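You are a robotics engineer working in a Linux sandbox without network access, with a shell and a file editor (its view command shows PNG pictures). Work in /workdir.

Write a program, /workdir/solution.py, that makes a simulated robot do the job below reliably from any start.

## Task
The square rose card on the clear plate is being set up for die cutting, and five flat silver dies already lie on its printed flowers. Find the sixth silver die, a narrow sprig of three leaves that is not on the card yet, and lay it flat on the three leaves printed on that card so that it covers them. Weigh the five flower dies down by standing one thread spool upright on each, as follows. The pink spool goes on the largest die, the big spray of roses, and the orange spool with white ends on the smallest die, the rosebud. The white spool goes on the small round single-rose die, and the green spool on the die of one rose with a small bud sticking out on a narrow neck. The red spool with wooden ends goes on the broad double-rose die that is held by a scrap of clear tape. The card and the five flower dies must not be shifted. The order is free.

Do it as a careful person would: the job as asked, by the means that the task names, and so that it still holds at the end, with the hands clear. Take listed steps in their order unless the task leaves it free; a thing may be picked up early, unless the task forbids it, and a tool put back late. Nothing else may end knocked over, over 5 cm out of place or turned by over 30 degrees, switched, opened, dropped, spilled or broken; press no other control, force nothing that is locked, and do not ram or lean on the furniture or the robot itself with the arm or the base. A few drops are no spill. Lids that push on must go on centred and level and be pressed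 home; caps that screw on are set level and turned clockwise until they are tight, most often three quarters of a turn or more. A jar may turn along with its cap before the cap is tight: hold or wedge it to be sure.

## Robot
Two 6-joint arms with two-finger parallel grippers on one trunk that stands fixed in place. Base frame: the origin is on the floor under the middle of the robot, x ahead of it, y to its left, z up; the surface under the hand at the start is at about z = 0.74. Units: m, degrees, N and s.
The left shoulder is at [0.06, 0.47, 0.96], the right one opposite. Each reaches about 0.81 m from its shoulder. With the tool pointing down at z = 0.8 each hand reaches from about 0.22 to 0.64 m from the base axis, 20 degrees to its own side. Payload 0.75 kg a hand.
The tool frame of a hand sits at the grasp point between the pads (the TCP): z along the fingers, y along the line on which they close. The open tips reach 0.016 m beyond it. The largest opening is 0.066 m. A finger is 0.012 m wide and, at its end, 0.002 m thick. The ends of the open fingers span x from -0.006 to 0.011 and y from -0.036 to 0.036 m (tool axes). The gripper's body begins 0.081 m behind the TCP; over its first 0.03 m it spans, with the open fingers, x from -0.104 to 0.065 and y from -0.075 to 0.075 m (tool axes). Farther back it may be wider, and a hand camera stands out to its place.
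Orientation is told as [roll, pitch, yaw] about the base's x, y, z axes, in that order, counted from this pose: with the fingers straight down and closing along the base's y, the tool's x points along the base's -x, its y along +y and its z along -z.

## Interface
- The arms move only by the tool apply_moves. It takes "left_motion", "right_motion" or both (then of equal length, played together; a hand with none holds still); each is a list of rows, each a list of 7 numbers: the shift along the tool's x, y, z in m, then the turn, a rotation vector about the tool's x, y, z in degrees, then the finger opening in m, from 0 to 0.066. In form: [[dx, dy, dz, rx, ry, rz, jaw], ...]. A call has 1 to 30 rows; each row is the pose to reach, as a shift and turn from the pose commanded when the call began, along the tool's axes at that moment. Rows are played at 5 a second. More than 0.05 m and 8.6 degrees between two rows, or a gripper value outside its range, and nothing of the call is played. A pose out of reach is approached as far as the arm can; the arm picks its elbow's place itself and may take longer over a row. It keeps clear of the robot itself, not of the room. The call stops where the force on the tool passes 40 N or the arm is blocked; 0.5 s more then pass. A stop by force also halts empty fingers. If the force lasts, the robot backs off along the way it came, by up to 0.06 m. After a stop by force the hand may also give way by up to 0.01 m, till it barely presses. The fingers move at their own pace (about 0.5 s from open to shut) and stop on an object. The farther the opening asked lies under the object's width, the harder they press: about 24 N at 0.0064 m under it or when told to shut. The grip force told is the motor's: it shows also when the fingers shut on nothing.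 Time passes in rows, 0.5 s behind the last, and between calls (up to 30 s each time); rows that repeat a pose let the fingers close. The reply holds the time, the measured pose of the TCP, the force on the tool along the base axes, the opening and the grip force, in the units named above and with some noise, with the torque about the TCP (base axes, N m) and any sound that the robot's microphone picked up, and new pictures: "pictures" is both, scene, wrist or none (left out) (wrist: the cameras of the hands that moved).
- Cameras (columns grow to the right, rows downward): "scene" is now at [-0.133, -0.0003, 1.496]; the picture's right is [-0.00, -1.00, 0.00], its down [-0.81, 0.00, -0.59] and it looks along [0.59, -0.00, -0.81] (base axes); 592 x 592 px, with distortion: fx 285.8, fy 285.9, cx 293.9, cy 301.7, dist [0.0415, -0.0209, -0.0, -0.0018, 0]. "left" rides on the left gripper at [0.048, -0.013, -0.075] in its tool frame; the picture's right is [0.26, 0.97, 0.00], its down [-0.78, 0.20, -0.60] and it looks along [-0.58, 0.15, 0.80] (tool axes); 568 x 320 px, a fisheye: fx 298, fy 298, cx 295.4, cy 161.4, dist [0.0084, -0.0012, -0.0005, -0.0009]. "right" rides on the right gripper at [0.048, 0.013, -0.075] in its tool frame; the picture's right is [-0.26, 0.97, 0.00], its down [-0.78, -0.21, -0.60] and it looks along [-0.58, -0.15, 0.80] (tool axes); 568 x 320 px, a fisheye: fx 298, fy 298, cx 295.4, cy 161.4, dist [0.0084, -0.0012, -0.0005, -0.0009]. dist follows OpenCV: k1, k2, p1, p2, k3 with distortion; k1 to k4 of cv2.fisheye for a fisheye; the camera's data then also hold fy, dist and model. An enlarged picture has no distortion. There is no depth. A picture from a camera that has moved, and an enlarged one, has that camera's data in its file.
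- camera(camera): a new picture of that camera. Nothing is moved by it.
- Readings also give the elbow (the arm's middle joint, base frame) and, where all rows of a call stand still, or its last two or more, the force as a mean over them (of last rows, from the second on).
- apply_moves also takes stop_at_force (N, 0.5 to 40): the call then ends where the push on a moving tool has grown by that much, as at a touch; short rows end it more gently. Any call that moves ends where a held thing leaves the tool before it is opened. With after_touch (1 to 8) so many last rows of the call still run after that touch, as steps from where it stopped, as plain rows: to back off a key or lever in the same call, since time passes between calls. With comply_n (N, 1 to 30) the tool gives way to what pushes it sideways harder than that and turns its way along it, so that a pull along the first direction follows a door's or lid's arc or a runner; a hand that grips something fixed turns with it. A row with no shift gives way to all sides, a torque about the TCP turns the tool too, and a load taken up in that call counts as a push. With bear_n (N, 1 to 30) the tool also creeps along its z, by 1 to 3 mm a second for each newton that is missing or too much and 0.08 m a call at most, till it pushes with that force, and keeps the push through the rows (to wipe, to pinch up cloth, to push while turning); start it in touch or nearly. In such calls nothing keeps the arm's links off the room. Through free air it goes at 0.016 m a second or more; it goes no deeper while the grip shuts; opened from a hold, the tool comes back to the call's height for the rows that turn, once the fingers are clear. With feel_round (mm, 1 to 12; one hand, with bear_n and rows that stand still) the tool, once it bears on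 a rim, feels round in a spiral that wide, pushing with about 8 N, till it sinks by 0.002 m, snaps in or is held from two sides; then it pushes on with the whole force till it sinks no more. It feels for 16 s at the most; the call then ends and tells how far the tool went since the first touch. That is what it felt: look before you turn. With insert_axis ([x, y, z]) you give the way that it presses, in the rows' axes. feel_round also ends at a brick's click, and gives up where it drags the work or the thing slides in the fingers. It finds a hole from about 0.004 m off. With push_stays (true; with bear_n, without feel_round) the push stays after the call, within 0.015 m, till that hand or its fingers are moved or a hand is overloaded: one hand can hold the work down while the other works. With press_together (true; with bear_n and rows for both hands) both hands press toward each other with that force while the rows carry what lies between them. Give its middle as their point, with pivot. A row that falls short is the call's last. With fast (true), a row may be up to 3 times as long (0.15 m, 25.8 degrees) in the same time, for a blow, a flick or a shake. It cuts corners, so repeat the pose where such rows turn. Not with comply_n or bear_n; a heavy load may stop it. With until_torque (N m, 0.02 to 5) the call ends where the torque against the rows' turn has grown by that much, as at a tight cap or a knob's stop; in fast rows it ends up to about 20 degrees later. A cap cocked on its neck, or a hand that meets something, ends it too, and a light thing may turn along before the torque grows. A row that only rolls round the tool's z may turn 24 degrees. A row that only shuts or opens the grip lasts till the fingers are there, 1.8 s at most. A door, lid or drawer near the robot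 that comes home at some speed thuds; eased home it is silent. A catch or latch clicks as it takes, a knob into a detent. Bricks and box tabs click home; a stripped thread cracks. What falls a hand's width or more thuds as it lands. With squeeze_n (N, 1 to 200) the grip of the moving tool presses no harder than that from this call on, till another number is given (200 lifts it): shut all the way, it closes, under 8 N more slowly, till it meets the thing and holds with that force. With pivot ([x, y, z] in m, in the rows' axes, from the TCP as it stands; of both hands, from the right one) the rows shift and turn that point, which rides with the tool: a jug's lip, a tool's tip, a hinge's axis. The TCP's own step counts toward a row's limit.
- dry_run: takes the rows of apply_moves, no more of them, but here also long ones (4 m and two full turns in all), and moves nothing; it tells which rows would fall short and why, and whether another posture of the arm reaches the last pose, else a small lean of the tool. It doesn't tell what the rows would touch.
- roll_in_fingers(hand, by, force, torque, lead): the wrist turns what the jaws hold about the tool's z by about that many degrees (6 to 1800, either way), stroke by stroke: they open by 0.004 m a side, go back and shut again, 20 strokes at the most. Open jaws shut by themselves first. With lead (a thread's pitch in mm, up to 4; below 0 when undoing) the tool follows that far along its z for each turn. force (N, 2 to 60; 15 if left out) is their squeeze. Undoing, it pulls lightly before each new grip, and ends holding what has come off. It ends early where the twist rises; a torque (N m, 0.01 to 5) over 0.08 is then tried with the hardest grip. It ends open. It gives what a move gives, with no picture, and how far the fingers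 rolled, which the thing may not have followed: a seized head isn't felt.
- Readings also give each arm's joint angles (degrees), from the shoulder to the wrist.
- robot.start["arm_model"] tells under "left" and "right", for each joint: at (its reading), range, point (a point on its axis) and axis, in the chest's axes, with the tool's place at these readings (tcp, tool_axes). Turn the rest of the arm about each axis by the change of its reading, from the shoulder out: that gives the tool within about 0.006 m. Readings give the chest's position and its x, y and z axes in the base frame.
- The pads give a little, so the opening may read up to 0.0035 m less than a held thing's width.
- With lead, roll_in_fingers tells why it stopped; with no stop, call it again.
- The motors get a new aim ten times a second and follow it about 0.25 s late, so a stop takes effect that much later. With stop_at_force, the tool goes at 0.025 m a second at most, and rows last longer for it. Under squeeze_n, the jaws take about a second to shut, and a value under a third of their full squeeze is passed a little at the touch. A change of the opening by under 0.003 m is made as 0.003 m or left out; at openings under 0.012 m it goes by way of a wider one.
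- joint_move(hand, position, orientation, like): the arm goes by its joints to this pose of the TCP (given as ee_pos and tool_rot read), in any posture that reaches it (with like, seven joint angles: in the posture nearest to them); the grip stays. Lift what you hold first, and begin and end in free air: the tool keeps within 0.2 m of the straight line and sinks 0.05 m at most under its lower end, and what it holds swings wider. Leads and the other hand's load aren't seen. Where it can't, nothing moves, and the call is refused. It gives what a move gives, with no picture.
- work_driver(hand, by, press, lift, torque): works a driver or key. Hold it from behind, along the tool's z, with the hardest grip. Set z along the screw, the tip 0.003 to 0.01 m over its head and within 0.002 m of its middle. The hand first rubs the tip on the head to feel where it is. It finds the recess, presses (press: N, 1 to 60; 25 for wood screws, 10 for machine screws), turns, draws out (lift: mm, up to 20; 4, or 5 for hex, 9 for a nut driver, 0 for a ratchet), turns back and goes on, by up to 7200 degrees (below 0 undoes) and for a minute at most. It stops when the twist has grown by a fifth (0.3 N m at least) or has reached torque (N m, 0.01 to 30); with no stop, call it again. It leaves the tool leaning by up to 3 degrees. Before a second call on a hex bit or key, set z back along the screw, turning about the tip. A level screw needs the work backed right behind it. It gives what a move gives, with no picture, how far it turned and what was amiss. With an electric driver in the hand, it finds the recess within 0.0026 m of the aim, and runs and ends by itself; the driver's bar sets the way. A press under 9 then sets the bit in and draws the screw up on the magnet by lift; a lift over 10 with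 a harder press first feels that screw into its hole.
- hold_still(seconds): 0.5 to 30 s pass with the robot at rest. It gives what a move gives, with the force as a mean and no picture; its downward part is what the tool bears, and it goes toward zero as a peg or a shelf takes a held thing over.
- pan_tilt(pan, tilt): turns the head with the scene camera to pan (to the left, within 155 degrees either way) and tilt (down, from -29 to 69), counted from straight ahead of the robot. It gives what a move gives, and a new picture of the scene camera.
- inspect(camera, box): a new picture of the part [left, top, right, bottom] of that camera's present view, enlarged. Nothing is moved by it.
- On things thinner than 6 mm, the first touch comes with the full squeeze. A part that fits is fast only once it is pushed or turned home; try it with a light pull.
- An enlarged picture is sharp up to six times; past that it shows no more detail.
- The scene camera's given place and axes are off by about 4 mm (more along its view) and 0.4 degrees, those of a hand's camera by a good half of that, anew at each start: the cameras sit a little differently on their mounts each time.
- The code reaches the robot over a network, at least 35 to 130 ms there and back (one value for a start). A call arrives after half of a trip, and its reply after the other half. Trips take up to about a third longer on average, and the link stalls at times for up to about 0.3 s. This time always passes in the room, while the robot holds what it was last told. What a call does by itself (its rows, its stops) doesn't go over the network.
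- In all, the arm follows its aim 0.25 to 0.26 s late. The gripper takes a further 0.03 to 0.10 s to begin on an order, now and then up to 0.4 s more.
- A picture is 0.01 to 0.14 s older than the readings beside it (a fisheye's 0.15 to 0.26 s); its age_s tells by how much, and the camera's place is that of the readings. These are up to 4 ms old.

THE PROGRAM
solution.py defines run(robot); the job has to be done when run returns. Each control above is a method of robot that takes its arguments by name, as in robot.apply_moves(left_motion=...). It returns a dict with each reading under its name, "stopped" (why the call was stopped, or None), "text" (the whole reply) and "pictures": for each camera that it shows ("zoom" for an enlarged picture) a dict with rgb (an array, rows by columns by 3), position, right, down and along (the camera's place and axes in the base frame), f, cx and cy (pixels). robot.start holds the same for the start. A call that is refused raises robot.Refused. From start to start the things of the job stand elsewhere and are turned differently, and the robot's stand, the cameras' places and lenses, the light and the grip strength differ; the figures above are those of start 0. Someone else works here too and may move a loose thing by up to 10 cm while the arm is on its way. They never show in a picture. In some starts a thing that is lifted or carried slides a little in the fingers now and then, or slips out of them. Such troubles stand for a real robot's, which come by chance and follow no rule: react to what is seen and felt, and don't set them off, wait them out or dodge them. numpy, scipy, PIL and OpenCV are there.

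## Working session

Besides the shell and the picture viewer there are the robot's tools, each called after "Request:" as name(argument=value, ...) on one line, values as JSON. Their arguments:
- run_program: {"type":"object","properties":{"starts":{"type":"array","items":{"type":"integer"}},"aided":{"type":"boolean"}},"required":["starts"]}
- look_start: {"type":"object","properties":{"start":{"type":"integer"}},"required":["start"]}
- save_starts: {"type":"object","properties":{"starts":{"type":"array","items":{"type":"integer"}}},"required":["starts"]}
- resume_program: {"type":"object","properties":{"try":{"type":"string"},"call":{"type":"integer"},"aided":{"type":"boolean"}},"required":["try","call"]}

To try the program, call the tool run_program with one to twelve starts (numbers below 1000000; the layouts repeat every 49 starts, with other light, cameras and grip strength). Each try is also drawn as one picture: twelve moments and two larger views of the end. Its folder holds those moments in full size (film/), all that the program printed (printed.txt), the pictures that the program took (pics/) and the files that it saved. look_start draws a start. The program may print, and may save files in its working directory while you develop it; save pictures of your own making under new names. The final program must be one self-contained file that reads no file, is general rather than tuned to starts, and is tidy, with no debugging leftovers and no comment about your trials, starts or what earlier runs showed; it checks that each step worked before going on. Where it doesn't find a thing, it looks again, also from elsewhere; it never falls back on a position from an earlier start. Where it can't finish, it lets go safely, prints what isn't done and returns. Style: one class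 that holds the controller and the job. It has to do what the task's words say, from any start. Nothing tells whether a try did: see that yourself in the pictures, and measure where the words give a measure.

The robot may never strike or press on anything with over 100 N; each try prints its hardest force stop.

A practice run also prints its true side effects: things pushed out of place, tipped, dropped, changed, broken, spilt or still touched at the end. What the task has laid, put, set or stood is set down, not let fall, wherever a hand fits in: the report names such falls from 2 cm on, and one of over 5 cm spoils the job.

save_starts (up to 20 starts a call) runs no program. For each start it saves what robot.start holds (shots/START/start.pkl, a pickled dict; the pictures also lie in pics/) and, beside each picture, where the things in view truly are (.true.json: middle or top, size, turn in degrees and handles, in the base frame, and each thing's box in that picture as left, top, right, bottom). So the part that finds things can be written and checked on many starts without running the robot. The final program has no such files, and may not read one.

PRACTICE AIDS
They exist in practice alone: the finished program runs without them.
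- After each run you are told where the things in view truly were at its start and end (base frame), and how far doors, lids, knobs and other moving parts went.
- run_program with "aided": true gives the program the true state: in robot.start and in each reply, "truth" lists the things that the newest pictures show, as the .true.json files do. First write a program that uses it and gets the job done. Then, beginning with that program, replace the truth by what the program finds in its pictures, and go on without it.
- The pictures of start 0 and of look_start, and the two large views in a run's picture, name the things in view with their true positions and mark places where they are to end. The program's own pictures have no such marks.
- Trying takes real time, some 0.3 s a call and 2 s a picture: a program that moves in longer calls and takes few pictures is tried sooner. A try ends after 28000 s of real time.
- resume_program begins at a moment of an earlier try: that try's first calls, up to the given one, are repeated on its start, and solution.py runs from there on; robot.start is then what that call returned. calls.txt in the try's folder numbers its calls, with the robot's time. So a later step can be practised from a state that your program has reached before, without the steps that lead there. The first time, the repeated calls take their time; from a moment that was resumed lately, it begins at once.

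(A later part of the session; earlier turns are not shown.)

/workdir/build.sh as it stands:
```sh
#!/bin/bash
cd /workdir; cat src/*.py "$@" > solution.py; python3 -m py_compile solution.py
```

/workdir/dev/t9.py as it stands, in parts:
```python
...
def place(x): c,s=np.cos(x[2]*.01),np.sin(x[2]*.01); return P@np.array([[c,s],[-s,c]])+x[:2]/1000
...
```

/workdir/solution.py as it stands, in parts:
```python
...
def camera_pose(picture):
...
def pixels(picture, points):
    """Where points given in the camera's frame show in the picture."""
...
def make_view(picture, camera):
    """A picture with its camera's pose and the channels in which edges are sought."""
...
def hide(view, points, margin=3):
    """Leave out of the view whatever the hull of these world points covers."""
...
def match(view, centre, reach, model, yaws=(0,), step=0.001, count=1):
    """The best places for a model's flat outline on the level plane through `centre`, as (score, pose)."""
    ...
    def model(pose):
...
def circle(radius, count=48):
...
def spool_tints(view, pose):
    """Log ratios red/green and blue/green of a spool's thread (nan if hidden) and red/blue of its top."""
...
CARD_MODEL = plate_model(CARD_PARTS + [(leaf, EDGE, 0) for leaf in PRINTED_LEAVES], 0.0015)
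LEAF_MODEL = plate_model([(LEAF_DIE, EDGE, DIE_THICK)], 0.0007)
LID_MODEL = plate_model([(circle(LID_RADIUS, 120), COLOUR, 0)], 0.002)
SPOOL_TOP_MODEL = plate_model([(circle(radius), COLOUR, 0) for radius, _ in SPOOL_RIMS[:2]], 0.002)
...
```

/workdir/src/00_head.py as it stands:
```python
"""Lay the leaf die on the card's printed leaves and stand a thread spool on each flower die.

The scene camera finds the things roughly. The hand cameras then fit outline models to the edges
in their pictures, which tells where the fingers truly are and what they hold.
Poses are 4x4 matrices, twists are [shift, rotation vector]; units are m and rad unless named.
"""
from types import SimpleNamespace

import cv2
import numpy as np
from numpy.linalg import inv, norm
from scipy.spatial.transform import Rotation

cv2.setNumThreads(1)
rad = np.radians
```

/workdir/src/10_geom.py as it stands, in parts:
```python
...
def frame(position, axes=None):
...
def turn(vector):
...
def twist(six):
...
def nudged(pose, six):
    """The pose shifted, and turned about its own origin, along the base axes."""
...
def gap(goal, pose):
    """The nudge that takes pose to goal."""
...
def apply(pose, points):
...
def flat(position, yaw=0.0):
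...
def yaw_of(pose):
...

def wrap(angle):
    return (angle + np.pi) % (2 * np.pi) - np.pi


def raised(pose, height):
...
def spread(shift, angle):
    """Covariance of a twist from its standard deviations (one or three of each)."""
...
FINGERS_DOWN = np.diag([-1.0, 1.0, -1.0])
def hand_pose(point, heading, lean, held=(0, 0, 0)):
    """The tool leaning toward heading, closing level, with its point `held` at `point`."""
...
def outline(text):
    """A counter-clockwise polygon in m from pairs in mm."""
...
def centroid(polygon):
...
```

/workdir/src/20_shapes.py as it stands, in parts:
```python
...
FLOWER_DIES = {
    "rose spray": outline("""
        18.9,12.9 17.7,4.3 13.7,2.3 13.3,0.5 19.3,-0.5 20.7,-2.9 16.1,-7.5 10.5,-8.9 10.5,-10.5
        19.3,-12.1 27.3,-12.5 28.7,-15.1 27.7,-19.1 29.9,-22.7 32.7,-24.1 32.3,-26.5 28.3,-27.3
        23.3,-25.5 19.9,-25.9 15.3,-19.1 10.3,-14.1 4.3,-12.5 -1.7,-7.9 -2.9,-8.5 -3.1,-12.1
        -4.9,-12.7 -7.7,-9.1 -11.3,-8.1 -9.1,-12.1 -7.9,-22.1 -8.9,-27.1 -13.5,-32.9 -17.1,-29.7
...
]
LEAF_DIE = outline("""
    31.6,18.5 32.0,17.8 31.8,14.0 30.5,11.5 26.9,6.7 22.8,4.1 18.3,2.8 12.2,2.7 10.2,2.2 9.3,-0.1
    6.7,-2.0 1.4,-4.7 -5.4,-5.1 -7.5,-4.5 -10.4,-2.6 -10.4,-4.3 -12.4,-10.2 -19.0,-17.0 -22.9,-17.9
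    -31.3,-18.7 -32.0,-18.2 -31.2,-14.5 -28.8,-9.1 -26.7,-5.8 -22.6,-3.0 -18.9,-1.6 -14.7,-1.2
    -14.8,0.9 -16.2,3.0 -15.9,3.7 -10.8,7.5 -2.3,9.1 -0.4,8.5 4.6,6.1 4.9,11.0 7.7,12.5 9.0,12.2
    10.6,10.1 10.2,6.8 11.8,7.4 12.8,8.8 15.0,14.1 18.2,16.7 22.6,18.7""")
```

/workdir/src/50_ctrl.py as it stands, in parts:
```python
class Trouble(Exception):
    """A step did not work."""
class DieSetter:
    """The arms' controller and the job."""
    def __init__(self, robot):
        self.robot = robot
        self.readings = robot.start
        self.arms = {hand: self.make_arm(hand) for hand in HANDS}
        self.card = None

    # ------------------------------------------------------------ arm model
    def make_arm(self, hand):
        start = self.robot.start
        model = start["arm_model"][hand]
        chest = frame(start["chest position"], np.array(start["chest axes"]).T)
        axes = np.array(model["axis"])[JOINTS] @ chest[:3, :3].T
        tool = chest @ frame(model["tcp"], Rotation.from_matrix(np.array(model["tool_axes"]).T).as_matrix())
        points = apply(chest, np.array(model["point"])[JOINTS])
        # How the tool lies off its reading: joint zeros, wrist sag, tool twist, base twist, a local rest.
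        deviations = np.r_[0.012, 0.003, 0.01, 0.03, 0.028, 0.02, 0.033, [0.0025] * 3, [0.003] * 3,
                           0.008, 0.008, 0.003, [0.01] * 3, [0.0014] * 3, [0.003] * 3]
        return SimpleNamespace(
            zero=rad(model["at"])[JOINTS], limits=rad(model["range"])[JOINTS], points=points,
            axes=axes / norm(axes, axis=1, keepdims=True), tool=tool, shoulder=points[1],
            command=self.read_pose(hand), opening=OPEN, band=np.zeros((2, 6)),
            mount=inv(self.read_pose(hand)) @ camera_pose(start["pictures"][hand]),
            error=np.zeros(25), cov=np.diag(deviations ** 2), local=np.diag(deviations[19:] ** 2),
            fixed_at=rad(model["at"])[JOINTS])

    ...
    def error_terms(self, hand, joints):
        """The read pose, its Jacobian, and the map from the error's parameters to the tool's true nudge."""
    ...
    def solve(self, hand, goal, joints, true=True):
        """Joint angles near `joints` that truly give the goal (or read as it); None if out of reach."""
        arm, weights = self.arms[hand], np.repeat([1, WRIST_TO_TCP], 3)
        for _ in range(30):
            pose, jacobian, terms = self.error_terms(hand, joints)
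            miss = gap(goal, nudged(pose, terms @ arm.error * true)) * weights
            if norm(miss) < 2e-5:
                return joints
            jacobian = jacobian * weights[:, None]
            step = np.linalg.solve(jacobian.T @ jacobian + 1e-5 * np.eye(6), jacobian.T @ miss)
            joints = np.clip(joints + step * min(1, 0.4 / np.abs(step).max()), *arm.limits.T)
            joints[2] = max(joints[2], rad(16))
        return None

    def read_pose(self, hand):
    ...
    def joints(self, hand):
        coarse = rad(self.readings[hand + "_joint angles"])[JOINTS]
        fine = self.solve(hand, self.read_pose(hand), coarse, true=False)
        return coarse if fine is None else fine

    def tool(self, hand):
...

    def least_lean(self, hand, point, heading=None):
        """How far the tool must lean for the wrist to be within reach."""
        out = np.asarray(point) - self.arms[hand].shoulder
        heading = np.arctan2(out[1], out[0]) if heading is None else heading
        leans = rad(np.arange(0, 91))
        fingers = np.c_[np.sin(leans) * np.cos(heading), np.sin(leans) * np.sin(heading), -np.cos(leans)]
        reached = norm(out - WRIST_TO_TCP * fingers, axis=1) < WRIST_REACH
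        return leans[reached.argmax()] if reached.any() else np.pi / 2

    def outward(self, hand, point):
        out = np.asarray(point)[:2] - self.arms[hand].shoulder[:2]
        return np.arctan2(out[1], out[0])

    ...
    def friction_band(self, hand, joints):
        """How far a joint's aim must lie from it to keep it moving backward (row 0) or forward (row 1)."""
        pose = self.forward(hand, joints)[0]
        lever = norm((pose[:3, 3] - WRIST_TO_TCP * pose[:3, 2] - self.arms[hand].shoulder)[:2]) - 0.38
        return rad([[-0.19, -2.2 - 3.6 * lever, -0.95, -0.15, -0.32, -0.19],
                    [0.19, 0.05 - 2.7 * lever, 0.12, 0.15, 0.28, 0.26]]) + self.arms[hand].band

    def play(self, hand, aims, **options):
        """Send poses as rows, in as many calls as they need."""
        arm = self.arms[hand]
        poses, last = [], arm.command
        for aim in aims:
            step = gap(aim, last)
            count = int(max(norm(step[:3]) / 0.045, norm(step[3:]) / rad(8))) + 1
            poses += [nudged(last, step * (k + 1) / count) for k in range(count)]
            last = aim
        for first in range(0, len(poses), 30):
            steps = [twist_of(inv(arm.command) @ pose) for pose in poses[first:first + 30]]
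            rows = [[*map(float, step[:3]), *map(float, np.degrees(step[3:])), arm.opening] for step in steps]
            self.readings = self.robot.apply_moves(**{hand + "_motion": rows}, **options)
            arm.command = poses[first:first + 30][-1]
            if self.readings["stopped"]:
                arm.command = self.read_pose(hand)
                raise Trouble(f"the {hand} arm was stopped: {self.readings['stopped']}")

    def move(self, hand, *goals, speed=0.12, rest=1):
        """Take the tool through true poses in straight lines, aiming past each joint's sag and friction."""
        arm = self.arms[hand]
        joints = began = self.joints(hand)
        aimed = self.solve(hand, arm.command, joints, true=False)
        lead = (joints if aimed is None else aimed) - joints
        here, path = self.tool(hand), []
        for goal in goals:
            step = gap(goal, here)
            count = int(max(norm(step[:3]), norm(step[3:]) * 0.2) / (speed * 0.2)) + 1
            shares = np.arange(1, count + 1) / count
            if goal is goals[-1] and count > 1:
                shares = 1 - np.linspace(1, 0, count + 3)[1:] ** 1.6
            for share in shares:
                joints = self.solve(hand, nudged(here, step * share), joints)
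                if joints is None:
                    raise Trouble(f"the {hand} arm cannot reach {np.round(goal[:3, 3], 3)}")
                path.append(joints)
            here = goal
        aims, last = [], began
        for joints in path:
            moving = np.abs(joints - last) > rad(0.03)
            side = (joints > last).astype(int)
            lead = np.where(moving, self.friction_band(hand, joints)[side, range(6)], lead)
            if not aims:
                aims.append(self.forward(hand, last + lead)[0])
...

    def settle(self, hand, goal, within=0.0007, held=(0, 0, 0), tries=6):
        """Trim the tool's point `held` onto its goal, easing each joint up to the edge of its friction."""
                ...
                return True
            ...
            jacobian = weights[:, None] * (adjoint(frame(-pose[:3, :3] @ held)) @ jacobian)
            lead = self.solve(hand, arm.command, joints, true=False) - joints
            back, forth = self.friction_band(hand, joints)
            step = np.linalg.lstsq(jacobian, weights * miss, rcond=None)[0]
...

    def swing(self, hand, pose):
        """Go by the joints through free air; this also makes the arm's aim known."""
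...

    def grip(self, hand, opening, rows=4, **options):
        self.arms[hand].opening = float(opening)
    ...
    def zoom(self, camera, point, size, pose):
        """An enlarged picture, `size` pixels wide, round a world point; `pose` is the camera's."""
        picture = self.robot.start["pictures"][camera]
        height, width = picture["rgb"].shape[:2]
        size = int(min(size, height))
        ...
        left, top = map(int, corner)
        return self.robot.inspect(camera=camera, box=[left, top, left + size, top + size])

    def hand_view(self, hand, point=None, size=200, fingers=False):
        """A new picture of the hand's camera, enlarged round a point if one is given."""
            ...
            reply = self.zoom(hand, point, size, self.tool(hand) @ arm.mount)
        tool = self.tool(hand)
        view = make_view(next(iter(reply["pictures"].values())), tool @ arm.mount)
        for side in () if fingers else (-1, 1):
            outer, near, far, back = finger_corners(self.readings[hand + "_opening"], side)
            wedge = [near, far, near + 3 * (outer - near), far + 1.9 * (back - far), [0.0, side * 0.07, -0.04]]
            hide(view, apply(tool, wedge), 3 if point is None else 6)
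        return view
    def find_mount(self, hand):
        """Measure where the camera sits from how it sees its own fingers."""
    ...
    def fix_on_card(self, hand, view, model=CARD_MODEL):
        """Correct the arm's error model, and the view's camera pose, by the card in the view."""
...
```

```bash
cd /workdir; cp -r src src_v0; python3 - <<'E'
import sys,textwrap
from solution import *
P=LEAF_DIE@turn([0,0,rad(28)])[:2,:2]*1000
s=open('src/20_shapes.py').read(); a=s.index('LEAF_DIE = ')
s=s[:a]+'LEAF_DIE = outline("""\n'+textwrap.fill(' '.join(('%.1f,%.1f'%tuple(p)).replace('-0.0','0.0') for p in P),100,initial_indent='    ',subsequent_indent='    ',break_on_hyphens=False)+'""")\n'
open('src/20_shapes.py','w').write(s)
E
cat > src/25_const.py <<'E'

TABLE_Z = 0.7403
CARD_Z = 0.7457
CARD_HALF = 0.0762
DIE_THICK = 0.0008
LID_RADIUS, LID_Z, JAR_RADIUS = 0.0255, 0.836, 0.031

# The leaf die's x runs along the sprig. It is pushed at its far tip and pinched across its near leaf.
LEAF_ON_CARD = flat([0.0384, -0.0555, 0], rad(27.7))
LEAF_TIP = np.array([0.0366, 0.0011, 0])
LEAF_WAIST = np.array([-0.026, 0.001, 0])

SPOOL_RADIUS, SPOOL_HEIGHT, THREAD_RADIUS = 0.014, 0.043, 0.0123
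# A spool's rims as (radius, height): top, hole, under the top flange, the thread's lower end, two of the foot.
SPOOL_RIMS = [(0.014, 0.042), (0.003, 0.043), (0.0139, 0.0387), (0.0123, 0.0073), (0.014, 0.0042), (0.014, 0.001)]
# Each spool's die and tints (see spool_tints), the farthest die first.
SPOOLS = {
    "white": ("single rose", (0.08, -0.05, 0.02)),
    "red": ("double rose", (0.98, -0.09, 0.52)),
    "orange": ("rosebud", (0.6, -0.68, 0.03)),
    "pink": ("rose spray", (0.48, 0.13, 0.02)),
    "green": ("rose and bud", (-0.5, -0.52, 0.03)),
}

# The shut finger's silhouette in the tool frame: outer edge, the tip's two corners, far edge.
FINGER = np.array([[12.7, 11.5, -4.1], [9.0, 0.15, 17.4], [-1.1, -0.1, 16.7], [-13.6, 3.3, -18.5]]) / 1000
FINGERTIP = FINGER[1] * [1, 0, 1]
SPOOL_HOLD = np.array([0.0045, 0, 0.015])
OPEN, ROUND_SPOOL, OFF_SPOOL = 0.066, 0.046, 0.038
HANDS = ("right", "left")
JOINTS = [0, 1, 3, 4, 5, 6]
UPPER_ARM, FOREARM, WRIST_TO_TCP, WRIST_REACH = 0.306, 0.3, 0.2, 0.592
PLATFORM_X, PLATFORM_Z = 0.18, 0.84
CLEAR_Z = 0.89
IMPOSSIBLE = 100
E
cat > src/40_room.py <<'E'


# ---------------------------------------------------------------- room for the hand

def hand_points(opening):
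    """Points on the fingers, the gripper's body and the camera, in the tool frame."""
    points = [[x, y, -0.081] for x in np.linspace(-0.104, 0.065, 6) for y in np.linspace(-0.075, 0.075, 7)]
    points += [[0.06, y, -0.068] for y in (-0.03, -0.01, 0.01, 0.03)]
    for back in (0, 0.012, 0.024, 0.04, 0.058, 0.078):
        for x in np.linspace(-0.001 - 0.36 * back, 0.009 + 0.17 * back, 3):
            for y in (0, min(0.002 + 0.53 * back, 0.042)):
                points += [[x, side * (opening / 2 + y), 0.017 - back] for side in (-1, 1)]
    return np.array(points)


def spool_points(pose):
    return apply(pose, [[*point, height] for point in circle(SPOOL_RADIUS, 12) for height in (0, SPOOL_HEIGHT)])


def leaf_points(pose):
    return apply(pose, np.c_[LEAF_DIE, np.zeros(len(LEAF_DIE))])


def clearance(poses, points, obstacles):
    """How near the tool's points come to the robot's platform and to posts given as (x, y, radius, top)."""
    placed = np.vstack([apply(pose, points) for pose in poses])
    least = np.maximum(placed[:, 0] - PLATFORM_X, placed[:, 2] - PLATFORM_Z).min()
    for x, y, radius, top in obstacles:
        least = min(least, np.maximum(np.hypot(placed[:, 0] - x, placed[:, 1] - y) - radius, placed[:, 2] - top).min())
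    return least


def between(start, goal, spacing):
    step = gap(goal, start)
    count = int(max(norm(step[:3]), 0.1 * norm(step[3:])) / spacing) + 1
    return [nudged(start, step * (k + 1) / count) for k in range(count)]


def backed(pose, distance):
    return pose @ frame([0, 0, -distance])


def overhead(pose):
    """The pose drawn back along the fingers till it is above everything on the table."""
    return backed(pose, max(CLEAR_Z - pose[2, 3], 0) / max(-pose[2, 2], 0.6))


def spool_grasp(foot, heading, lean):
    return hand_pose(np.asarray(foot) + [0, 0, SPOOL_HEIGHT / 2], heading, lean, SPOOL_HOLD)
E
python3 - <<'E'
s=open('/workdir/src/50_ctrl.py').read()
s=s.replace('''        self.card = None
''','''        self.scene = robot.start["pictures"]["scene"]
        self.scene_fix = np.eye(4)
        self.card = self.jar = None
        self.spools = {}
        self.leaf_laid = False
''')
s=s.replace("command=self.read_pose(hand), opening=OPEN, band=np.zeros((2, 6)),","command=self.read_pose(hand), aim_known=False, opening=OPEN, calibrated=False,")
s=s.replace("[0.19, 0.05 - 2.7 * lever, 0.12, 0.15, 0.28, 0.26]]) + self.arms[hand].band","[0.15, 0.02 - 2.7 * lever, 0.02, 0.13, 0.18, 0.2]])")
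s=s.replace("[[-0.19, -2.2 - 3.6 * lever, -0.95, -0.15, -0.32, -0.19],","[[-0.14, -2.1 - 3.6 * lever, -0.85, -0.13, -0.2, -0.17],")
s=s.replace('''that truly give the goal (or read as it); None if out of reach."""''','''that truly give the goal (or read as it), or come nearest to it."""''')
s=s.replace('''            if norm(miss) < 2e-5:
                return joints
''','''            if norm(miss) < 2e-5:
                break
''').replace('''rad(16))
        return None''','''rad(16))
        return joints''')
s=s.replace('''        coarse = rad(self.readings[hand + "_joint angles"])[JOINTS]
        fine = self.solve(hand, self.read_pose(hand), coarse, true=False)
        return coarse if fine is None else fine
''','''        return self.solve(hand, self.read_pose(hand), rad(self.readings[hand + "_joint angles"])[JOINTS], true=False)
''')
a=s.index("    def least_lean"); b=s.index("    def outward")
s=s[:a]+'''    def strain(self, hand, pose):
        """How awkward a pose is for the arm: up to about 1 is easy."""
        out = pose[:3, 3] - WRIST_TO_TCP * pose[:3, 2] - self.arms[hand].shoulder
        span, azimuth = norm(out), np.arctan2(out[1], out[0])
        if not 0.2 < span < WRIST_REACH:
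            return IMPOSSIBLE
        droop = np.arccos((span ** 2 + FOREARM ** 2 - UPPER_ARM ** 2) / (2 * span * FOREARM)) - np.arcsin(out[2] / span)
        along, aside, up = pose[:3, 2] @ turn([0, 0, azimuth]) @ turn([0, droop, 0])
        bend, roll, spin = np.arccos(along), np.arctan2(aside, -up), wrap(heading_of(pose) - azimuth)
        if not rad(24) < bend < rad(118) or abs(roll) > rad(75) or abs(spin) > rad(140):
            return IMPOSSIBLE
        return (roll / 0.7) ** 2 + (spin / 1.1) ** 2 + (span / WRIST_REACH) ** 60 + (rad(24) / bend) ** 4

'''+s[b:]
s=s.replace('''                arm.command = self.read_pose(hand)
                raise''','''                arm.command, arm.aim_known = self.read_pose(hand), False
                raise''')
s=s.replace('''        aimed = self.solve(hand, arm.command, joints, true=False)
        lead = (joints if aimed is None else aimed) - joints
''','''        lead = self.solve(hand, arm.command, joints, true=False) - joints
''')
s=s.replace('''            step = gap(goal, here)
            count = int(max(norm(step[:3]), norm(step[3:]) * 0.2) / (speed * 0.2)) + 1
''','''            step = gap(goal, here)
            if goal is not goals[-1] and norm(step) < 0.002:
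                continue
            count = int(max(norm(step[:3]), norm(step[3:]) * 0.2) / (speed * 0.2)) + 1
''')
s=s.replace('''                if joints is None:
                    raise Trouble(f"the {hand} arm cannot reach {np.round(goal[:3, 3], 3)}")
                path.append(joints)
            here = goal
''','''                path.append(joints)
            here = goal
        pose, _, terms = self.error_terms(hand, joints)
        if norm(gap(here, nudged(pose, terms @ arm.error))[:3]) > 0.003:
            raise Trouble(f"the {hand} arm cannot reach {np.round(here[:3, 3], 3)}")
''')
a=s.index("    def swing(self"); b=s.index("    def grip(self")
s=s[:a]+'''    def travel(self, hand, goal):
        """Take the hand to a pose by a way that leads over everything."""
        self.move(hand, overhead(self.tool(hand)), overhead(goal), goal, speed=0.18)

    def park(self, hand):
        """Take the hand out of the scene camera's way. A move by the joints makes the arm's aim known."""
        arm = self.arms[hand]
        pose = hand_pose([0.32, 0.78 * arm.shoulder[1], 1.0], 0.5 * self.outward(hand, [0.32, 0]), 0)
        if self.tool(hand)[2, 3] < 1.02 and norm(gap(pose, self.tool(hand))) > 0.1:
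            self.travel(hand, pose)
        if not arm.aim_known:
            angles = Rotation.from_matrix(pose[:3, :3] @ FINGERS_DOWN).as_euler("xyz", degrees=True)
            self.readings = self.robot.joint_move(
                hand=hand, position=pose[:3, 3].tolist(), orientation=angles.tolist(),
                like=self.robot.start[hand + "_joint angles"])
            arm.command, arm.aim_known = pose, True

'''+s[b:]
s=s.replace('''        picture = self.robot.start["pictures"][camera]
''','''        picture = self.robot.start["pictures"][camera]
''')
s=s.replace('''        return self.robot.inspect(camera=camera, box=[left, top, left + size, top + size])
''','''        return self.robot.inspect(camera=camera, box=[left, top, left + size, top + size])["pictures"]["zoom"]

    def scene_view(self, point, width):
        """An enlarged picture of the scene camera that spans about `width` round a point."""
        camera = self.scene_fix @ camera_pose(self.scene)
        picture = self.zoom("scene", point, self.scene["f"] * width / apply(inv(camera), point)[2], camera)
        return make_view(picture, self.scene_fix @ camera_pose(picture))
''')
s=s.replace('''        arm = self.arms[hand]
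        if point is None:
            reply = self.robot.camera(camera=hand)
        else:
            reply = self.zoom(hand, point, size, self.tool(hand) @ arm.mount)
        tool = self.tool(hand)
        view = make_view(next(iter(reply["pictures"].values())), tool @ arm.mount)
''','''        tool = self.tool(hand)
        camera = tool @ self.arms[hand].mount
        whole = point is None
        view = make_view(self.robot.camera(camera=hand)["pictures"][hand] if whole
                         else self.zoom(hand, point, size, camera), camera)
''').replace("3 if point is None else 6","3 if whole else 6")
open('/workdir/src/50_ctrl.py','w').write(s)
s=open('/workdir/src/10_geom.py').read()
s=s.replace('''def wrap(''','''def heading_of(tool):
    return np.arctan2(-tool[0, 1], tool[1, 1])


def level(pose):
    return flat(pose[:3, 3], yaw_of(pose))


def wrap(''')
open('/workdir/src/10_geom.py','w').write(s)
E
cat > src/60_job.py <<'E'

    def calibrate(self, hand):
        """Learn, once, where the hand's camera sits and how the arm lies off its readings."""
        arm = self.arms[hand]
        if arm.calibrated:
            return
        fixes = 0
        for aside, lean, distance in ((0, 20, 0.15), (25, 30, 0.12), (-20, 10, 0.17), (0, 35, 0.2)):
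            heading = self.outward(hand, self.card[:3, 3]) + rad(aside) * np.sign(arm.shoulder[1])
            poses = [backed(hand_pose(self.card[:3, 3], heading, rad(lean + more)), distance) for more in range(0, 30, 4)]
            self.travel(hand, next((pose for pose in poses if self.strain(hand, pose) < IMPOSSIBLE), poses[-1]))
            if not arm.calibrated:
                self.find_mount(hand)
                arm.calibrated = True
            fixes += self.fix_on_card(hand, self.hand_view(hand))
            if fixes == 2:
                return
        arm.calibrated = False
        raise Trouble(f"the {hand} camera does not see the card")

    def find_card(self):
        """Find the card, and correct the scene camera so that the card lies level at its known height."""
        for y in (0, -0.3, 0.3):
            middle = np.array([0.48, y, CARD_Z])
            _, guess = match(self.scene_view(middle, 0.6), middle, 0.2, CARD_MODEL, rad(np.arange(0, 360, 3)), 0.0025)[0]
            view = self.scene_view(guess[:3, 3], 0.32)
            found = max((fit(view, guess @ flat([0, 0, 0], quarter * np.pi / 2), CARD_MODEL,
                             spread([0.004, 0.004, 0.006], [0.007, 0.007, 0.03])) for quarter in range(4)),
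                        key=lambda found: found.count)
            if found.share > 0.55:
                self.card = flat([*found.pose[:2, 3], CARD_Z], yaw_of(found.pose))
                self.scene_fix = self.card @ inv(found.pose)
                return
        raise Trouble("the card is not to be seen")

    def floor(self, point):
        """The height on which a spool would stand at this place."""
        on_card = np.abs(apply(inv(self.card), [*point[:2], CARD_Z])[:2]).max() < CARD_HALF + 0.01
        return CARD_Z + DIE_THICK if on_card else TABLE_Z

    def spools_in(self, view, middle, reach):
        """The foot and the tints of each upright spool that the view shows."""
        found = []
        for score, top in match(view, [*middle[:2], TABLE_Z + 0.044], reach, SPOOL_TOP_MODEL, count=7):
            if score > 0.45:
                eye, height = view.camera[:3, 3], self.floor(top[:3, 3])
                foot = eye + (top[:3, 3] - eye) * (height + 0.042 - eye[2]) / (top[2, 3] - eye[2]) - [0, 0, 0.042]
                spool = fit(view, flat(foot), spool_model, spread([0.002, 0.002, 0.0007], 0.004))
                if spool.share > 0.5:
                    found.append((np.array([*spool.pose[:2, 3], height]), spool_tints(view, spool.pose)))
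        return found

    def survey(self):
        """Find the spools and tell them apart; look farther out, then with the hands, for any that is missing."""
        found = []
        for look in self.looks(TABLE_Z):
            for foot, tints in self.spools_in(*look):
                if not np.isnan(tints).any() and all(norm(foot - other) > 0.02 for other, _ in found):
                    found.append((foot, tints))
            unlike = np.array([[norm(tints - usual) for _, tints in found] for _, usual in SPOOLS.values()])
            self.spools = {list(SPOOLS)[row]: found[column][0]
                           for row, column in zip(*linear_sum_assignment(unlike ** 2)) if unlike[row, column] < 0.5}
            if len(self.spools) == len(SPOOLS):
                break

    def looks(self, height):
        """Views of the table as (view, middle, reach), the likeliest first."""
        for hand in HANDS:
            self.park(hand)
        for x, y in ((0.42, -0.17), (0.42, 0.19), (0.7, 0), (0.42, -0.55), (0.42, 0.55)):
            middle = np.array([x, y, height])
            yield self.scene_view(middle, 0.52), middle, 0.24
        for hand in HANDS:
            self.calibrate(hand)
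            for x, y in ((0.32, 0.1), (0.45, 0.25)):
                middle = np.array([x, y * np.sign(self.arms[hand].shoulder[1]), height])
                self.travel(hand, backed(hand_pose(middle, self.outward(hand, middle), rad(15)), 0.17))
                yield self.hand_view(hand), middle, 0.15
            self.park(hand)

    def obstacles(self, but=None):
        posts = [(*foot[:2], SPOOL_RADIUS, foot[2] + SPOOL_HEIGHT) for name, foot in self.spools.items() if name != but]
        return posts if self.jar is None else posts + [(*self.jar[:2], JAR_RADIUS, LID_Z)]

    def card_view(self, hand, *hidden):
        """A whole picture of the hand's camera with the spools and other given things left out."""
        view = self.hand_view(hand)
        for points in [spool_points(flat(foot)) for foot in self.spools.values()] + list(hidden):
            hide(view, points)
        return view

    # ------------------------------------------------------------ carrying

    def carry(self, hand, goal, load, obstacles):
        """Carry a load (its points in the tool frame) to a pose, low round the obstacles if there is a way."""
        start, points = self.tool(hand), np.vstack([hand_points(self.readings[hand + "_opening"]), load])
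        wanted = min(0.012, clearance([start, goal], points, obstacles) - 0.001)
        step, middle = gap(goal, start), (start[:2, 3] + goal[:2, 3]) / 2
        ticks = np.arange(-0.18, 0.181, 0.02)
        ways = [([goal], 0)]
        for via in np.dstack(np.meshgrid(ticks, ticks)).reshape(-1, 2) + middle:
            before, after = norm(via - start[:2, 3]), norm(via - goal[:2, 3])
            pose = frame([*via, max(start[2, 3], goal[2, 3])], nudged(start, step * before / (before + after))[:3, :3])
            ways.append(([pose, goal], before + after))
        ways += [([raised(start, rise), raised(goal, rise), goal], 1 + rise) for rise in (0.045, 0.1)]
        for way, _ in sorted(ways, key=lambda entry: entry[1]):
            poses = [pose for a, b in zip([start] + way, way) for pose in between(a, b, 0.01)]
            if clearance(poses, points, obstacles) >= wanted and max(self.strain(hand, pose) for pose in poses[::3]) < IMPOSSIBLE:
                return self.move(hand, *way, speed=0.1)
        raise Trouble("there is no free way to carry the load")

    def lower(self, hand, pose, held):
        """Bring the tool straight down onto a pose from just above it, minding its point `held`."""
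        self.settle(hand, raised(pose, 0.003), 0.001, held, tries=4)
        self.move(hand, pose, speed=0.01)

    # ------------------------------------------------------------ the leaf die

    def find_leaf(self):
        for view, middle, reach in self.looks(LID_Z):
            score, leaf = match(view, middle, reach, LEAF_MODEL, rad(np.arange(0, 360, 5)), 0.0012)[0]
            if score > 0.35 and self.floor(leaf[:3, 3]) == TABLE_Z:
                self.jar = leaf[:3, 3]
                return leaf
        raise Trouble("the leaf die is not to be seen")

    def see_leaf(self, hand, leaf, shift=0.002, spin=0.03):
        view = self.hand_view(hand, leaf[:3, 3])
        found = fit(view, leaf, LEAF_MODEL, spread(shift, [0.004, 0.004, spin]))
        if found.share < 0.45 or found.count < 35:
            raise Trouble("the leaf die is not where it was seen")
        return level(found.pose), view

    def see_overhang(self, hand, leaf, shift, spin):
        """The leaf die's pose from above, and the lid's middle in the die's frame."""
        self.grip(hand, OPEN, rows=1)
        self.travel(hand, backed(self.easiest(hand, leaf[:3, 3], yaw_of(leaf), (10, 20, 0, 30)), 0.07))
        leaf, view = self.see_leaf(hand, leaf, shift, spin)
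        _, lid = match(view, leaf[:3, 3], 0.02, LID_MODEL)[0]
        lid = fit(view, lid, LID_MODEL, spread([0.002, 0.002, 0.0002], 0.002))
        if lid.share < 0.5:
            raise Trouble("the lid under the leaf die is not to be seen")
        self.jar = lid.pose[:3, 3]
        return leaf, apply(inv(leaf), self.jar)

    def easiest(self, hand, point, heading, leans, held=(0, 0, 0)):
        """The pose with the first of these leans (degrees) that the arm can take."""
        for lean in leans:
            pose = hand_pose(point, heading, rad(lean), held)
            if max(self.strain(hand, pose), self.strain(hand, overhead(pose))) < IMPOSSIBLE:
                return pose
        raise Trouble(f"the {hand} arm cannot reach {np.round(point, 3)}")

    def push_leaf(self, hand, leaf, lid):
        """Slide the die back over the lid's edge, by its far tip, till that tip is nearly flush with the lid."""
        pusher = inv(leaf) @ self.easiest(hand, apply(leaf, LEAF_TIP + [0.006, 0, -0.0025]), yaw_of(leaf),
                                          (8, 15, 0, 22, 30), FINGERTIP)
        self.move(hand, raised(leaf @ pusher, 0.02))
        self.grip(hand, 0.002, rows=5)
        leaf, _ = self.see_leaf(hand, leaf)
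        self.move(hand, leaf @ pusher, speed=0.03)
        leaf, _ = self.see_leaf(hand, leaf, 0.0015)
        self.settle(hand, leaf @ pusher, 0.001, tries=4)
        slide = LEAF_TIP[0] - lid[0] - LID_RADIUS - 0.0005
        self.move(hand, leaf @ frame([-0.0045 - slide, 0, 0]) @ pusher, speed=0.012)
        self.move(hand, leaf @ frame([-slide, 0, 0.004]) @ pusher, raised(leaf @ pusher, 0.03), speed=0.04)
        return leaf @ frame([-slide, 0, 0])

    def see_held(self, hand, held, model, cov, middle=(0, 0, 0)):
        """Where the thing in the fingers now lies in the tool frame."""
        tool = self.tool(hand)
        found = fit(self.hand_view(hand, apply(tool @ held, middle), 230), tool @ held, model, cov)
        if self.readings[hand + "_opening"] < 0.006 or found.share < 0.45:
            raise Trouble(f"the {hand} hand does not hold its load")
        return inv(tool) @ found.pose

    def lay_leaf(self):
        leaf, goal = self.find_leaf(), self.card @ LEAF_ON_CARD
        hand = min(HANDS, key=lambda hand: norm(leaf[:3, 3] - self.arms[hand].shoulder))
        waist = LEAF_WAIST - [0, 0, 0.0024]
        pincher = inv(goal) @ self.easiest(hand, apply(goal, waist), yaw_of(goal), range(22, 40, 2), FINGERTIP)
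        self.calibrate(hand)
        leaf, lid = self.see_overhang(hand, leaf, 0.005, 0.06)
        for _ in range(3):
            if lid[0] < 0.0075:
                leaf, lid = self.see_overhang(hand, self.push_leaf(hand, leaf, lid), 0.003, 0.1)
        if lid[0] < 0.006:
            raise Trouble("the leaf die does not overhang the lid enough")

        self.grip(hand, 0.026, rows=1)
        for height in (0.02, 0.006):
            self.move(hand, raised(leaf @ pincher, height), speed=0.06)
            leaf, _ = self.see_leaf(hand, leaf)
        self.lower(hand, leaf @ pincher, FINGERTIP)
        self.settle(hand, leaf @ pincher, 0.001, FINGERTIP, tries=3)
        self.grip(hand, 0, rows=7, squeeze_n=12)
        held = inv(self.tool(hand)) @ leaf
        self.move(hand, leaf @ frame([-0.004, 0, 0.012]) @ pincher, speed=0.03)
        held = self.see_held(hand, held, LEAF_MODEL, spread(0.003, [0.04, 0.04, 0.12]))

        self.move(hand, self.leaf_pose(goal, held, LID_Z - CARD_Z + 0.008), speed=0.1)
        for height in (0.03, 0.012, 0.005):
            self.move(hand, self.leaf_pose(goal, held, height), speed=0.08)
            held = self.see_held(hand, held, LEAF_MODEL, spread(0.002, 0.05))
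            self.fix_on_card(hand, self.card_view(hand, leaf_points(self.tool(hand) @ held)))
        self.lower(hand, self.leaf_pose(goal, held, 0), held[:3, 3])
        self.settle(hand, self.leaf_pose(goal, held, 0), 0.001, held[:3, 3], tries=3)
        self.grip(hand, self.readings[hand + "_opening"] + 0.006)
        self.move(hand, raised(self.tool(hand), 0.02), speed=0.04)
        self.grip(hand, OPEN, rows=1)
        self.move(hand, backed(self.tool(hand), 0.04))
        self.fix_on_card(hand, self.card_view(hand))
        self.see_leaf(hand, goal)
        self.leaf_laid = True

    def leaf_pose(self, goal, held, height):
        """The tool's pose with the die over its goal and the fingertips `height` above where they let go."""
        pose = goal @ inv(held)
        return raised(pose, CARD_Z + max(0.0023 + CARD_Z - apply(pose, FINGERTIP)[2], 0.002) + height - goal[2, 3])

    # ------------------------------------------------------------ the spools

    def goal_of(self, name):
        return apply(self.card, [*centroid(FLOWER_DIES[SPOOLS[name][0]]), DIE_THICK])

    def stands(self, name):
        return name in self.spools and norm(self.spools[name] - self.goal_of(name)) < 0.006

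    def best_grasp(self, hand, foot, lean, opening, obstacles):
        """The cost and heading of the best way to have the fingers round a spool at `foot`."""
        points, choices = hand_points(opening), [(IMPOSSIBLE, 0)]
        for heading in self.outward(hand, foot) + rad(np.arange(-120, 121, 10)):
            pose = spool_grasp(foot, heading, lean)
            cost = max(self.strain(hand, pose), self.strain(hand, overhead(pose)))
            if cost < min(choices)[0]:
                room = clearance(between(overhead(pose), pose, 0.02), points, obstacles)
                choices.append((cost + (IMPOSSIBLE if room < 0.002 else (0.012 / room) ** 2), heading))
        return min(choices)

    def plan(self, name, foot, goal):
        """The easiest way for one hand to take a spool from `foot` to `goal`; it leans alike at both."""
        plans, obstacles = [], self.obstacles(name)
        for hand in HANDS:
            for lean in rad(np.arange(6, 39, 4)):
                take, heading = self.best_grasp(hand, foot, lean, ROUND_SPOOL, obstacles)
                leave, goal_heading = self.best_grasp(hand, goal, lean, OFF_SPOOL, obstacles)
                cost = take + leave + ((lean - rad(16)) / rad(12)) ** 2
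                plans.append(SimpleNamespace(cost=cost, hand=hand, lean=lean, heading=heading,
                                             goal=goal, goal_heading=goal_heading))
        return min(plans, key=lambda plan: plan.cost)

    def see_spool(self, hand, name, shift):
        foot = self.spools[name]
        found = fit(self.hand_view(hand), flat(foot), spool_model, spread(shift, 0.012))
        if found.share < 0.5 or found.count < 45:
            raise Trouble(f"the {name} spool is not where it was seen")
        self.spools[name] = found.pose[:3, 3]

    def take_spool(self, name, plan):
        """Grip the spool and lift it a little; gives its pose in the tool frame."""
        hand = plan.hand
        self.calibrate(hand)

        def grasp():
            return spool_grasp(self.spools[name], plan.heading, plan.lean)

        self.arms[hand].opening = OPEN
        self.travel(hand, backed(grasp(), 0.085))
        self.see_spool(hand, name, 0.005)
        self.arms[hand].opening = ROUND_SPOOL
        self.move(hand, backed(grasp(), 0.038), speed=0.08)
        self.see_spool(hand, name, 0.002)
        self.move(hand, grasp(), speed=0.06)
        self.see_spool(hand, name, 0.002)
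        self.settle(hand, grasp(), 0.0018, tries=3)
        self.grip(hand, 0, rows=6, squeeze_n=20)
        held = inv(self.tool(hand)) @ flat(self.spools.pop(name))
        self.move(hand, raised(self.tool(hand), CARD_Z + 0.015 - (self.tool(hand) @ held)[2, 3]), speed=0.05)
        return self.see_held(hand, held, spool_model, spread(0.002, 0.04), [0, 0, SPOOL_HEIGHT / 2])

    def spool_pose(self, plan, held, height):
        """The tool's pose with the held spool upright, `height` above its goal."""
        pose = spool_grasp(plan.goal, plan.goal_heading, plan.lean)
        tilt = np.cross((pose @ held)[:3, 2], [0, 0, 1])
        axes = turn(tilt) @ pose[:3, :3]
        return frame(plan.goal + [0, 0, height] - axes @ held[:3, 3], axes)

    def stand_spool(self, name):
        plan = self.plan(name, self.spools[name], self.goal_of(name))
        if plan.cost >= IMPOSSIBLE:
            raise Trouble(f"no hand can take the {name} spool to its die")
        hand = plan.hand
        held = self.take_spool(name, plan)
        self.carry(hand, self.spool_pose(plan, held, 0.014), spool_points(held), self.obstacles())
        held = self.see_held(hand, held, spool_model, spread(0.002, 0.04), [0, 0, SPOOL_HEIGHT / 2])
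        self.fix_on_card(hand, self.card_view(hand, spool_points(self.tool(hand) @ held)))
        self.move(hand, self.spool_pose(plan, held, 0.0045), speed=0.03)
        self.lower(hand, self.spool_pose(plan, held, 0.0012), held[:3, 3])
        self.grip(hand, OFF_SPOOL)
        self.spools[name] = plan.goal
        self.move(hand, backed(self.tool(hand), 0.05), speed=0.06)
        self.see_spool(hand, name, 0.002)

    # ------------------------------------------------------------ the job

    def run(self):
        for hand in HANDS:
            self.park(hand)
        self.find_card()
        self.survey()
        for name in ["leaf", *SPOOLS]:
            for _ in range(3):
                try:
                    if name == "leaf":
                        self.lay_leaf()
                    else:
                        self.stand_spool(name)
                    self.survey()
                    break
                except Trouble as trouble:
                    print(trouble)
                    self.survey()


def run(robot):
    DieSetter(robot).run()
E
sed -i 's/^from scipy.spatial.transform import Rotation/from scipy.optimize import linear_sum_assignment\nfrom scipy.spatial.transform import Rotation/' src/00_head.py
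cat > dev/dbg.py <<'E'


import pickle, time, functools
np.set_printoptions(precision=1, suppress=True, linewidth=170)
_fit, _run = fit, run
SHOTS, LOG, JOB = [], [], []
def log(*a):
    LOG.append(' '.join(str(x) for x in a))
def fit(view, guess, model, cov, seek=True):
    r = _fit(view, guess, model, cov, seek)
    name = {id(CARD_MODEL): 'card', id(LEAF_MODEL): 'leaf', id(LID_MODEL): 'lid', id(spool_model): 'spool'}.get(id(model), 'other')
    O = inv(view.camera) @ r.pose
    SHOTS.append(dict(name=name, pic=view.picture, camera=view.camera.copy(), guess=guess, cov=cov, pose=r.pose, free=view.free, uv=pixels(view.picture, apply(O, model(O)[0])), share=r.share, scene=view.camera[2, 3] > 1.3))
    if not (name == 'spool' and view.camera[2, 3] > 1.3):
        log('   #%d %s %.2f n%d d' % (len(SHOTS) - 1, name, r.share, r.count), r.twist[:3] * 1000, np.degrees(r.twist[3:]), 'at', r.pose[:3, 3] * 1000, 'yaw %.1f tilt %.1f' % (np.degrees(yaw_of(r.pose)), np.degrees(np.arccos(min(r.pose[2, 2], 1)))))
    return r
def true_of(reply, name):
    return [t for t in reply.get('truth', []) if t['name'].startswith(name)]
TRUTH = {}
def truth_news(reply):
    for t in reply.get('truth') or []:
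        if 'centre' in t and any(k in t['name'] for k in ('die', 'spool', 'card', 'bead jar lid')):
            v = (*t['centre'], t.get('yaw'), t.get('tilt')); old = TRUTH.setdefault(t['name'], [])
            if v not in old:
                if len(old) >= (5 if 'spool' in t['name'] else 1): log('      TRUE', t['name'], v)
                old.append(v)
class Spy:
    def __init__(s, r): s.r = r; s.start = r.start; s.n = 0
    def __getattr__(s, k):
        def call(**kw):
            s.n += 1; r = getattr(s.r, k)(**kw); truth_news(r)
            if r.get('stopped'): log('   STOPPED', s.n, r['stopped'])
            for line in str(r.get('text', '')).splitlines():
                if 'sound' in line or 'heard' in line: log('   SOUND', s.n, line)
            return r
        return call
def traced(name):
    f = getattr(DieSetter, name)
    @functools.wraps(f)
    def g(self, *a, **k):
        r = f(self, *a, **k); tag = '%s c%d t%.0f' % (name, self.robot.n, self.readings['t'])
        if name in ('move', 'settle'):
            G = a[-1] if name == 'move' else a[1]; T = self.tool(a[0]); log(' ', tag, a[0][0], 'to', G[:3, 3] * 1000, 'miss', gap(G, T)[:3] * 1000, 'h%.0f l%.0f' % (np.degrees(heading_of(G)), np.degrees(np.arccos(-G[2, 2]))))
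        elif name == 'grip': log(' ', tag, a, r)
        elif name == 'survey': log(tag, {k: v * 1000 for k, v in self.spools.items()})
        elif name == 'plan': log(tag, a[0], r.hand, 'cost %.1f' % r.cost, np.degrees([r.lean, r.heading, r.goal_heading]))
        elif name == 'see_held': log(' ', tag, r[:3, 3] * 1000, r[:3, 2] * 57.3, self.readings[a[0] + '_opening'])
        elif name == 'see_overhang': log(' ', tag, r[1] * 1000)
        return r
    setattr(DieSetter, name, g)
for _n in ('move', 'settle', 'grip', 'survey', 'plan', 'see_held', 'see_overhang'): traced(_n)
_print = print
def print(*a):
    _print(*a); log('PRINT', *a)
def dump():
    pickle.dump(SHOTS, open('shots.pkl', 'wb')); open('log.txt', 'w').write('\n'.join(LOG) + '\n')
def run(robot):
    try: _run(Spy(robot))
    finally: dump()
E
./build.sh dev/dbg.py; cat > dev/t16.py <<'E'
import sys,glob,json; sys.path[:0]=['/workdir','/workdir/dev']
from solution import *
class R: pass
for n in range(49):
    r=R(); r.start=pickle.load(open(f'shots/{n}/start.pkl','rb')); r.n=0; j=DieSetter(r)
    T=json.load(open(glob.glob(f'shots/{n}/pics/*scene.true.json')[0])); T=T if isinstance(T,list) else T['things']
    pr=np.array([t for t in T if t['name'].startswith('leaves')][0]['top']); c=pr+[-0.0364,0.0568,0]; c[2]=CARD_Z; j.card=flat(c,rad(-2)); j.jar=pr+[-0.005,-0.194,0]
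    S=[np.r_[t['centre'][:2],TABLE_Z] for t in T if t['name']=='thread spool']; j.spools=dict(zip(['pink','green','red','white','orange'],S)); o=[]; t0=time.time()
    goal=j.card@LEAF_ON_CARD; P=j.easiest('right',apply(goal,LEAF_WAIST),yaw_of(goal),range(22,40,2),FINGERTIP)
    for k in SPOOLS:
        p=j.plan(k,j.spools[k],j.goal_of(k)); o.append('%s %5.1f l%2.0f'%(p.hand[0],p.cost,np.degrees(p.lean))); j.spools[k]=p.goal
    print(n,c[:2]*1000,'leaf %.0f'%np.degrees(np.arccos(-P[2,2])),' | '.join(o),'%.1fs'%(time.time()-t0))
E
python3 dev/t16.py
```

```text
0 [488.6   0.8] leaf 22 l   4.6 l26 | l   2.1 l14 | r   0.9 l14 | l   1.9 l10 | r   1.4 l10 0.6s
1 [488.6 -49.2] leaf 22 l   8.4 l38 | r   2.9 l22 | r   0.9 l14 | l   2.3 l18 | r   1.5 l10 0.6s
2 [438.6   0.8] leaf 22 r   1.6 l22 | l   3.1 l18 | r   1.3 l14 | l   3.0 l10 | l   2.7 l18 0.8s
3 [488.6  50.8] leaf 22 l   1.8 l18 | l   1.1 l10 | r   0.8 l18 | l   1.8 l 6 | l   1.4 l18 0.6s
4 [438.6 -49.2] leaf 22 l   4.9 l30 | l   1.6 l18 | r   1.9 l10 | r   3.2 l18 | r   2.6 l10 0.7s
5 [488.6   0.8] leaf 22 l   4.5 l26 | l   1.9 l14 | r   0.6 l14 | l   2.1 l10 | r   1.3 l10 0.6s
6 [488.6   0.8] leaf 22 l   4.4 l26 | l   1.8 l14 | r   0.8 l14 | l   1.5 l10 | r   1.2 l10 0.6s
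7 [438.6   0.8] leaf 22 l   2.8 l18 | l   1.7 l10 | r   1.1 l14 | l   2.5 l 6 | l   1.6 l14 0.7s
8 [538.6  50.8] leaf 26 l   5.8 l30 | l   1.7 l18 | r   2.0 l26 | l   1.9 l10 | l   1.1 l18 0.5s
9 [488.6   0.8] leaf 22 l   4.4 l26 | l   1.4 l14 | r   0.6 l14 | l   1.6 l10 | r   1.6 l10 0.6s
10 [488.6   0.8] leaf 22 l   4.6 l26 | l   1.6 l18 | r   0.6 l14 | l   1.6 l10 | r   1.8 l10 0.6s
11 [438.6  50.8] leaf 22 l   2.3 l10 | l   4.0 l10 | r   1.9 l18 | l   4.5 l14 | l   1.9 l14 0.8s
12 [488.6   0.8] leaf 22 l   4.4 l26 | l   1.1 l18 | r   0.5 l14 | l   1.7 l10 | r   1.3 l14 0.7s
13 [438.6   0.8] leaf 22 l   2.7 l18 | l   1.7 l14 | r   1.0 l14 | l   3.7 l 6 | l   1.7 l14 0.7s
14 [488.6  50.8] leaf 22 l   2.7 l18 | l   1.8 l10 | r   0.7 l18 | l   1.4 l10 | r   1.0 l14 0.6s
15 [538.6 -49.2] leaf 22 l 100.2 l14 | l   6.2 l34 | r   0.5 l14 | l   4.0 l26 | r   1.3 l10 0.5s
16 [488.6   0.8] leaf 22 l   4.2 l26 | l   2.0 l18 | r   0.8 l14 | l   1.4 l10 | r   1.3 l10 0.6s
17 [488.6  50.8] leaf 22 l   1.9 l18 | l   1.0 l14 | r   1.1 l18 | l   2.0 l 6 | l   1.1 l14 0.6s
18 [488.6   0.8] leaf 22 l   4.0 l26 | l   1.8 l14 | r   0.7 l14 | l   2.3 l10 | r   1.2 l10 0.8s
19 [438.6 -49.2] leaf 22 l   4.8 l30 | l   3.1 l18 | r   1.1 l10 | l   1.7 l10 | r   2.6 l10 0.7s
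20 [438.6   0.8] leaf 22 l   2.4 l18 | l   3.0 l14 | r   1.0 l14 | l   2.3 l10 | l   1.5 l14 0.8s
21 [538.6  50.8] leaf 26 l   5.2 l30 | l   1.7 l18 | r   2.3 l26 | l   1.8 l10 | l   1.1 l18 0.5s
22 [488.6   0.8] leaf 22 l   4.5 l26 | l   1.2 l18 | r   0.7 l14 | l   1.6 l10 | r   1.4 l10 0.6s
23 [438.6   0.8] leaf 22 l   2.7 l18 | l   2.6 l14 | r   1.0 l14 | r   1.9 l22 | r   3.6 l14 0.7s
24 [488.6   0.8] leaf 22 l   4.7 l26 | l   1.4 l14 | r   0.6 l14 | l   2.0 l10 | r   1.4 l10 0.6s
25 [538.6 -49.2] leaf 22 l 100.6 l14 | l   6.2 l34 | r   0.8 l14 | l   3.8 l26 | r   1.2 l10 0.5s
26 [488.6  50.8] leaf 22 l   2.4 l18 | l   1.5 l10 | r   1.1 l18 | l   1.8 l10 | r   1.1 l14 0.6s
27 [438.6   0.8] leaf 22 l   2.5 l18 | l   1.7 l10 | r   1.8 l14 | l   2.9 l10 | r   2.1 l10 0.7s
28 [538.6 -49.2] leaf 22 l 100.2 l14 | l   6.3 l34 | r   1.1 l14 | r   1.4 l22 | r   1.1 l10 0.6s
29 [488.6  50.8] leaf 22 l   3.0 l18 | l   1.5 l10 | l   1.4 l18 | l   2.3 l 6 | r   1.3 l14 0.6s
30 [538.6  50.8] leaf 26 l   4.3 l30 | l   2.2 l18 | r   2.5 l26 | l   2.0 l10 | l   1.6 l22 0.5s
31 [488.6   0.8] leaf 22 l   4.4 l26 | l   1.4 l14 | r   0.6 l14 | l   2.2 l10 | r   1.4 l10 0.6s
32 [488.6   0.8] leaf 22 l   4.1 l26 | l   1.3 l18 | r   0.5 l14 | l   1.8 l10 | r   1.2 l10 0.6s
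33 [488.6   0.8] leaf 22 l   3.9 l26 | l   1.8 l14 | r   0.5 l14 | l   1.9 l10 | r   1.4 l10 0.6s
34 [538.6  50.8] leaf 26 l   4.6 l30 | l   1.8 l18 | r   2.0 l26 | l   1.5 l10 | r   1.8 l18 0.5s
35 [488.6 -49.2] leaf 22 l   8.0 l38 | r   2.8 l22 | r   0.9 l10 | r   0.8 l14 | r   2.1 l 6 0.6s
36 [438.6   0.8] leaf 22 l   2.9 l18 | l   3.6 l14 | r   1.7 l14 | l   2.1 l 6 | l   3.1 l18 0.7s
37 [438.6  50.8] leaf 22 l   1.4 l10 | l   3.6 l14 | r   1.3 l14 | l   4.0 l14 | r   1.3 l10 0.7s
38 [488.6  50.8] leaf 22 l   3.1 l18 | l   1.5 l10 | r   1.0 l18 | l   2.1 l 6 | r   0.9 l14 0.6s
39 [438.6   0.8] leaf 22 l   2.3 l18 | l   2.8 l14 | r   1.7 l10 | l   3.0 l10 | r   2.2 l10 0.7s
40 [488.6   0.8] leaf 22 r   2.1 l26 | l   1.5 l18 | r   0.7 l14 | l   2.2 l10 | r   1.5 l10 0.6s
41 [488.6   0.8] leaf 22 l   4.1 l26 | l   1.4 l18 | r   0.7 l14 | l   1.3 l10 | r   1.1 l10 0.6s
42 [438.6   0.8] leaf 22 l   2.6 l18 | l   2.1 l14 | r   2.1 l14 | l   4.3 l14 | l   1.4 l18 0.7s
43 [488.6 -49.2] leaf 22 l   7.9 l38 | l   3.0 l26 | r   0.7 l14 | r   0.9 l14 | r   1.5 l10 0.6s
44 [488.6  50.8] leaf 22 l   2.0 l18 | l   1.1 l10 | r   1.1 l18 | l   2.1 l 6 | l   1.6 l22 0.6s
45 [488.6  50.8] leaf 22 l   2.4 l18 | l   1.4 l10 | r   1.1 l18 | l   1.8 l 6 | r   1.0 l14 0.6s
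46 [538.6  50.8] leaf 26 l   5.1 l30 | l   1.4 l18 | l   2.5 l26 | l   1.6 l10 | l   1.5 l22 0.5s
47 [488.6 -49.2] leaf 22 l   8.2 l38 | l   2.9 l26 | r   0.7 l14 | l   2.3 l18 | r   1.5 l10 0.6s
48 [488.6   0.8] leaf 22 l   4.0 l26 | l   2.0 l14 | r   0.8 l14 | l   1.5 l10 | r   1.4 l10 0.6s
```

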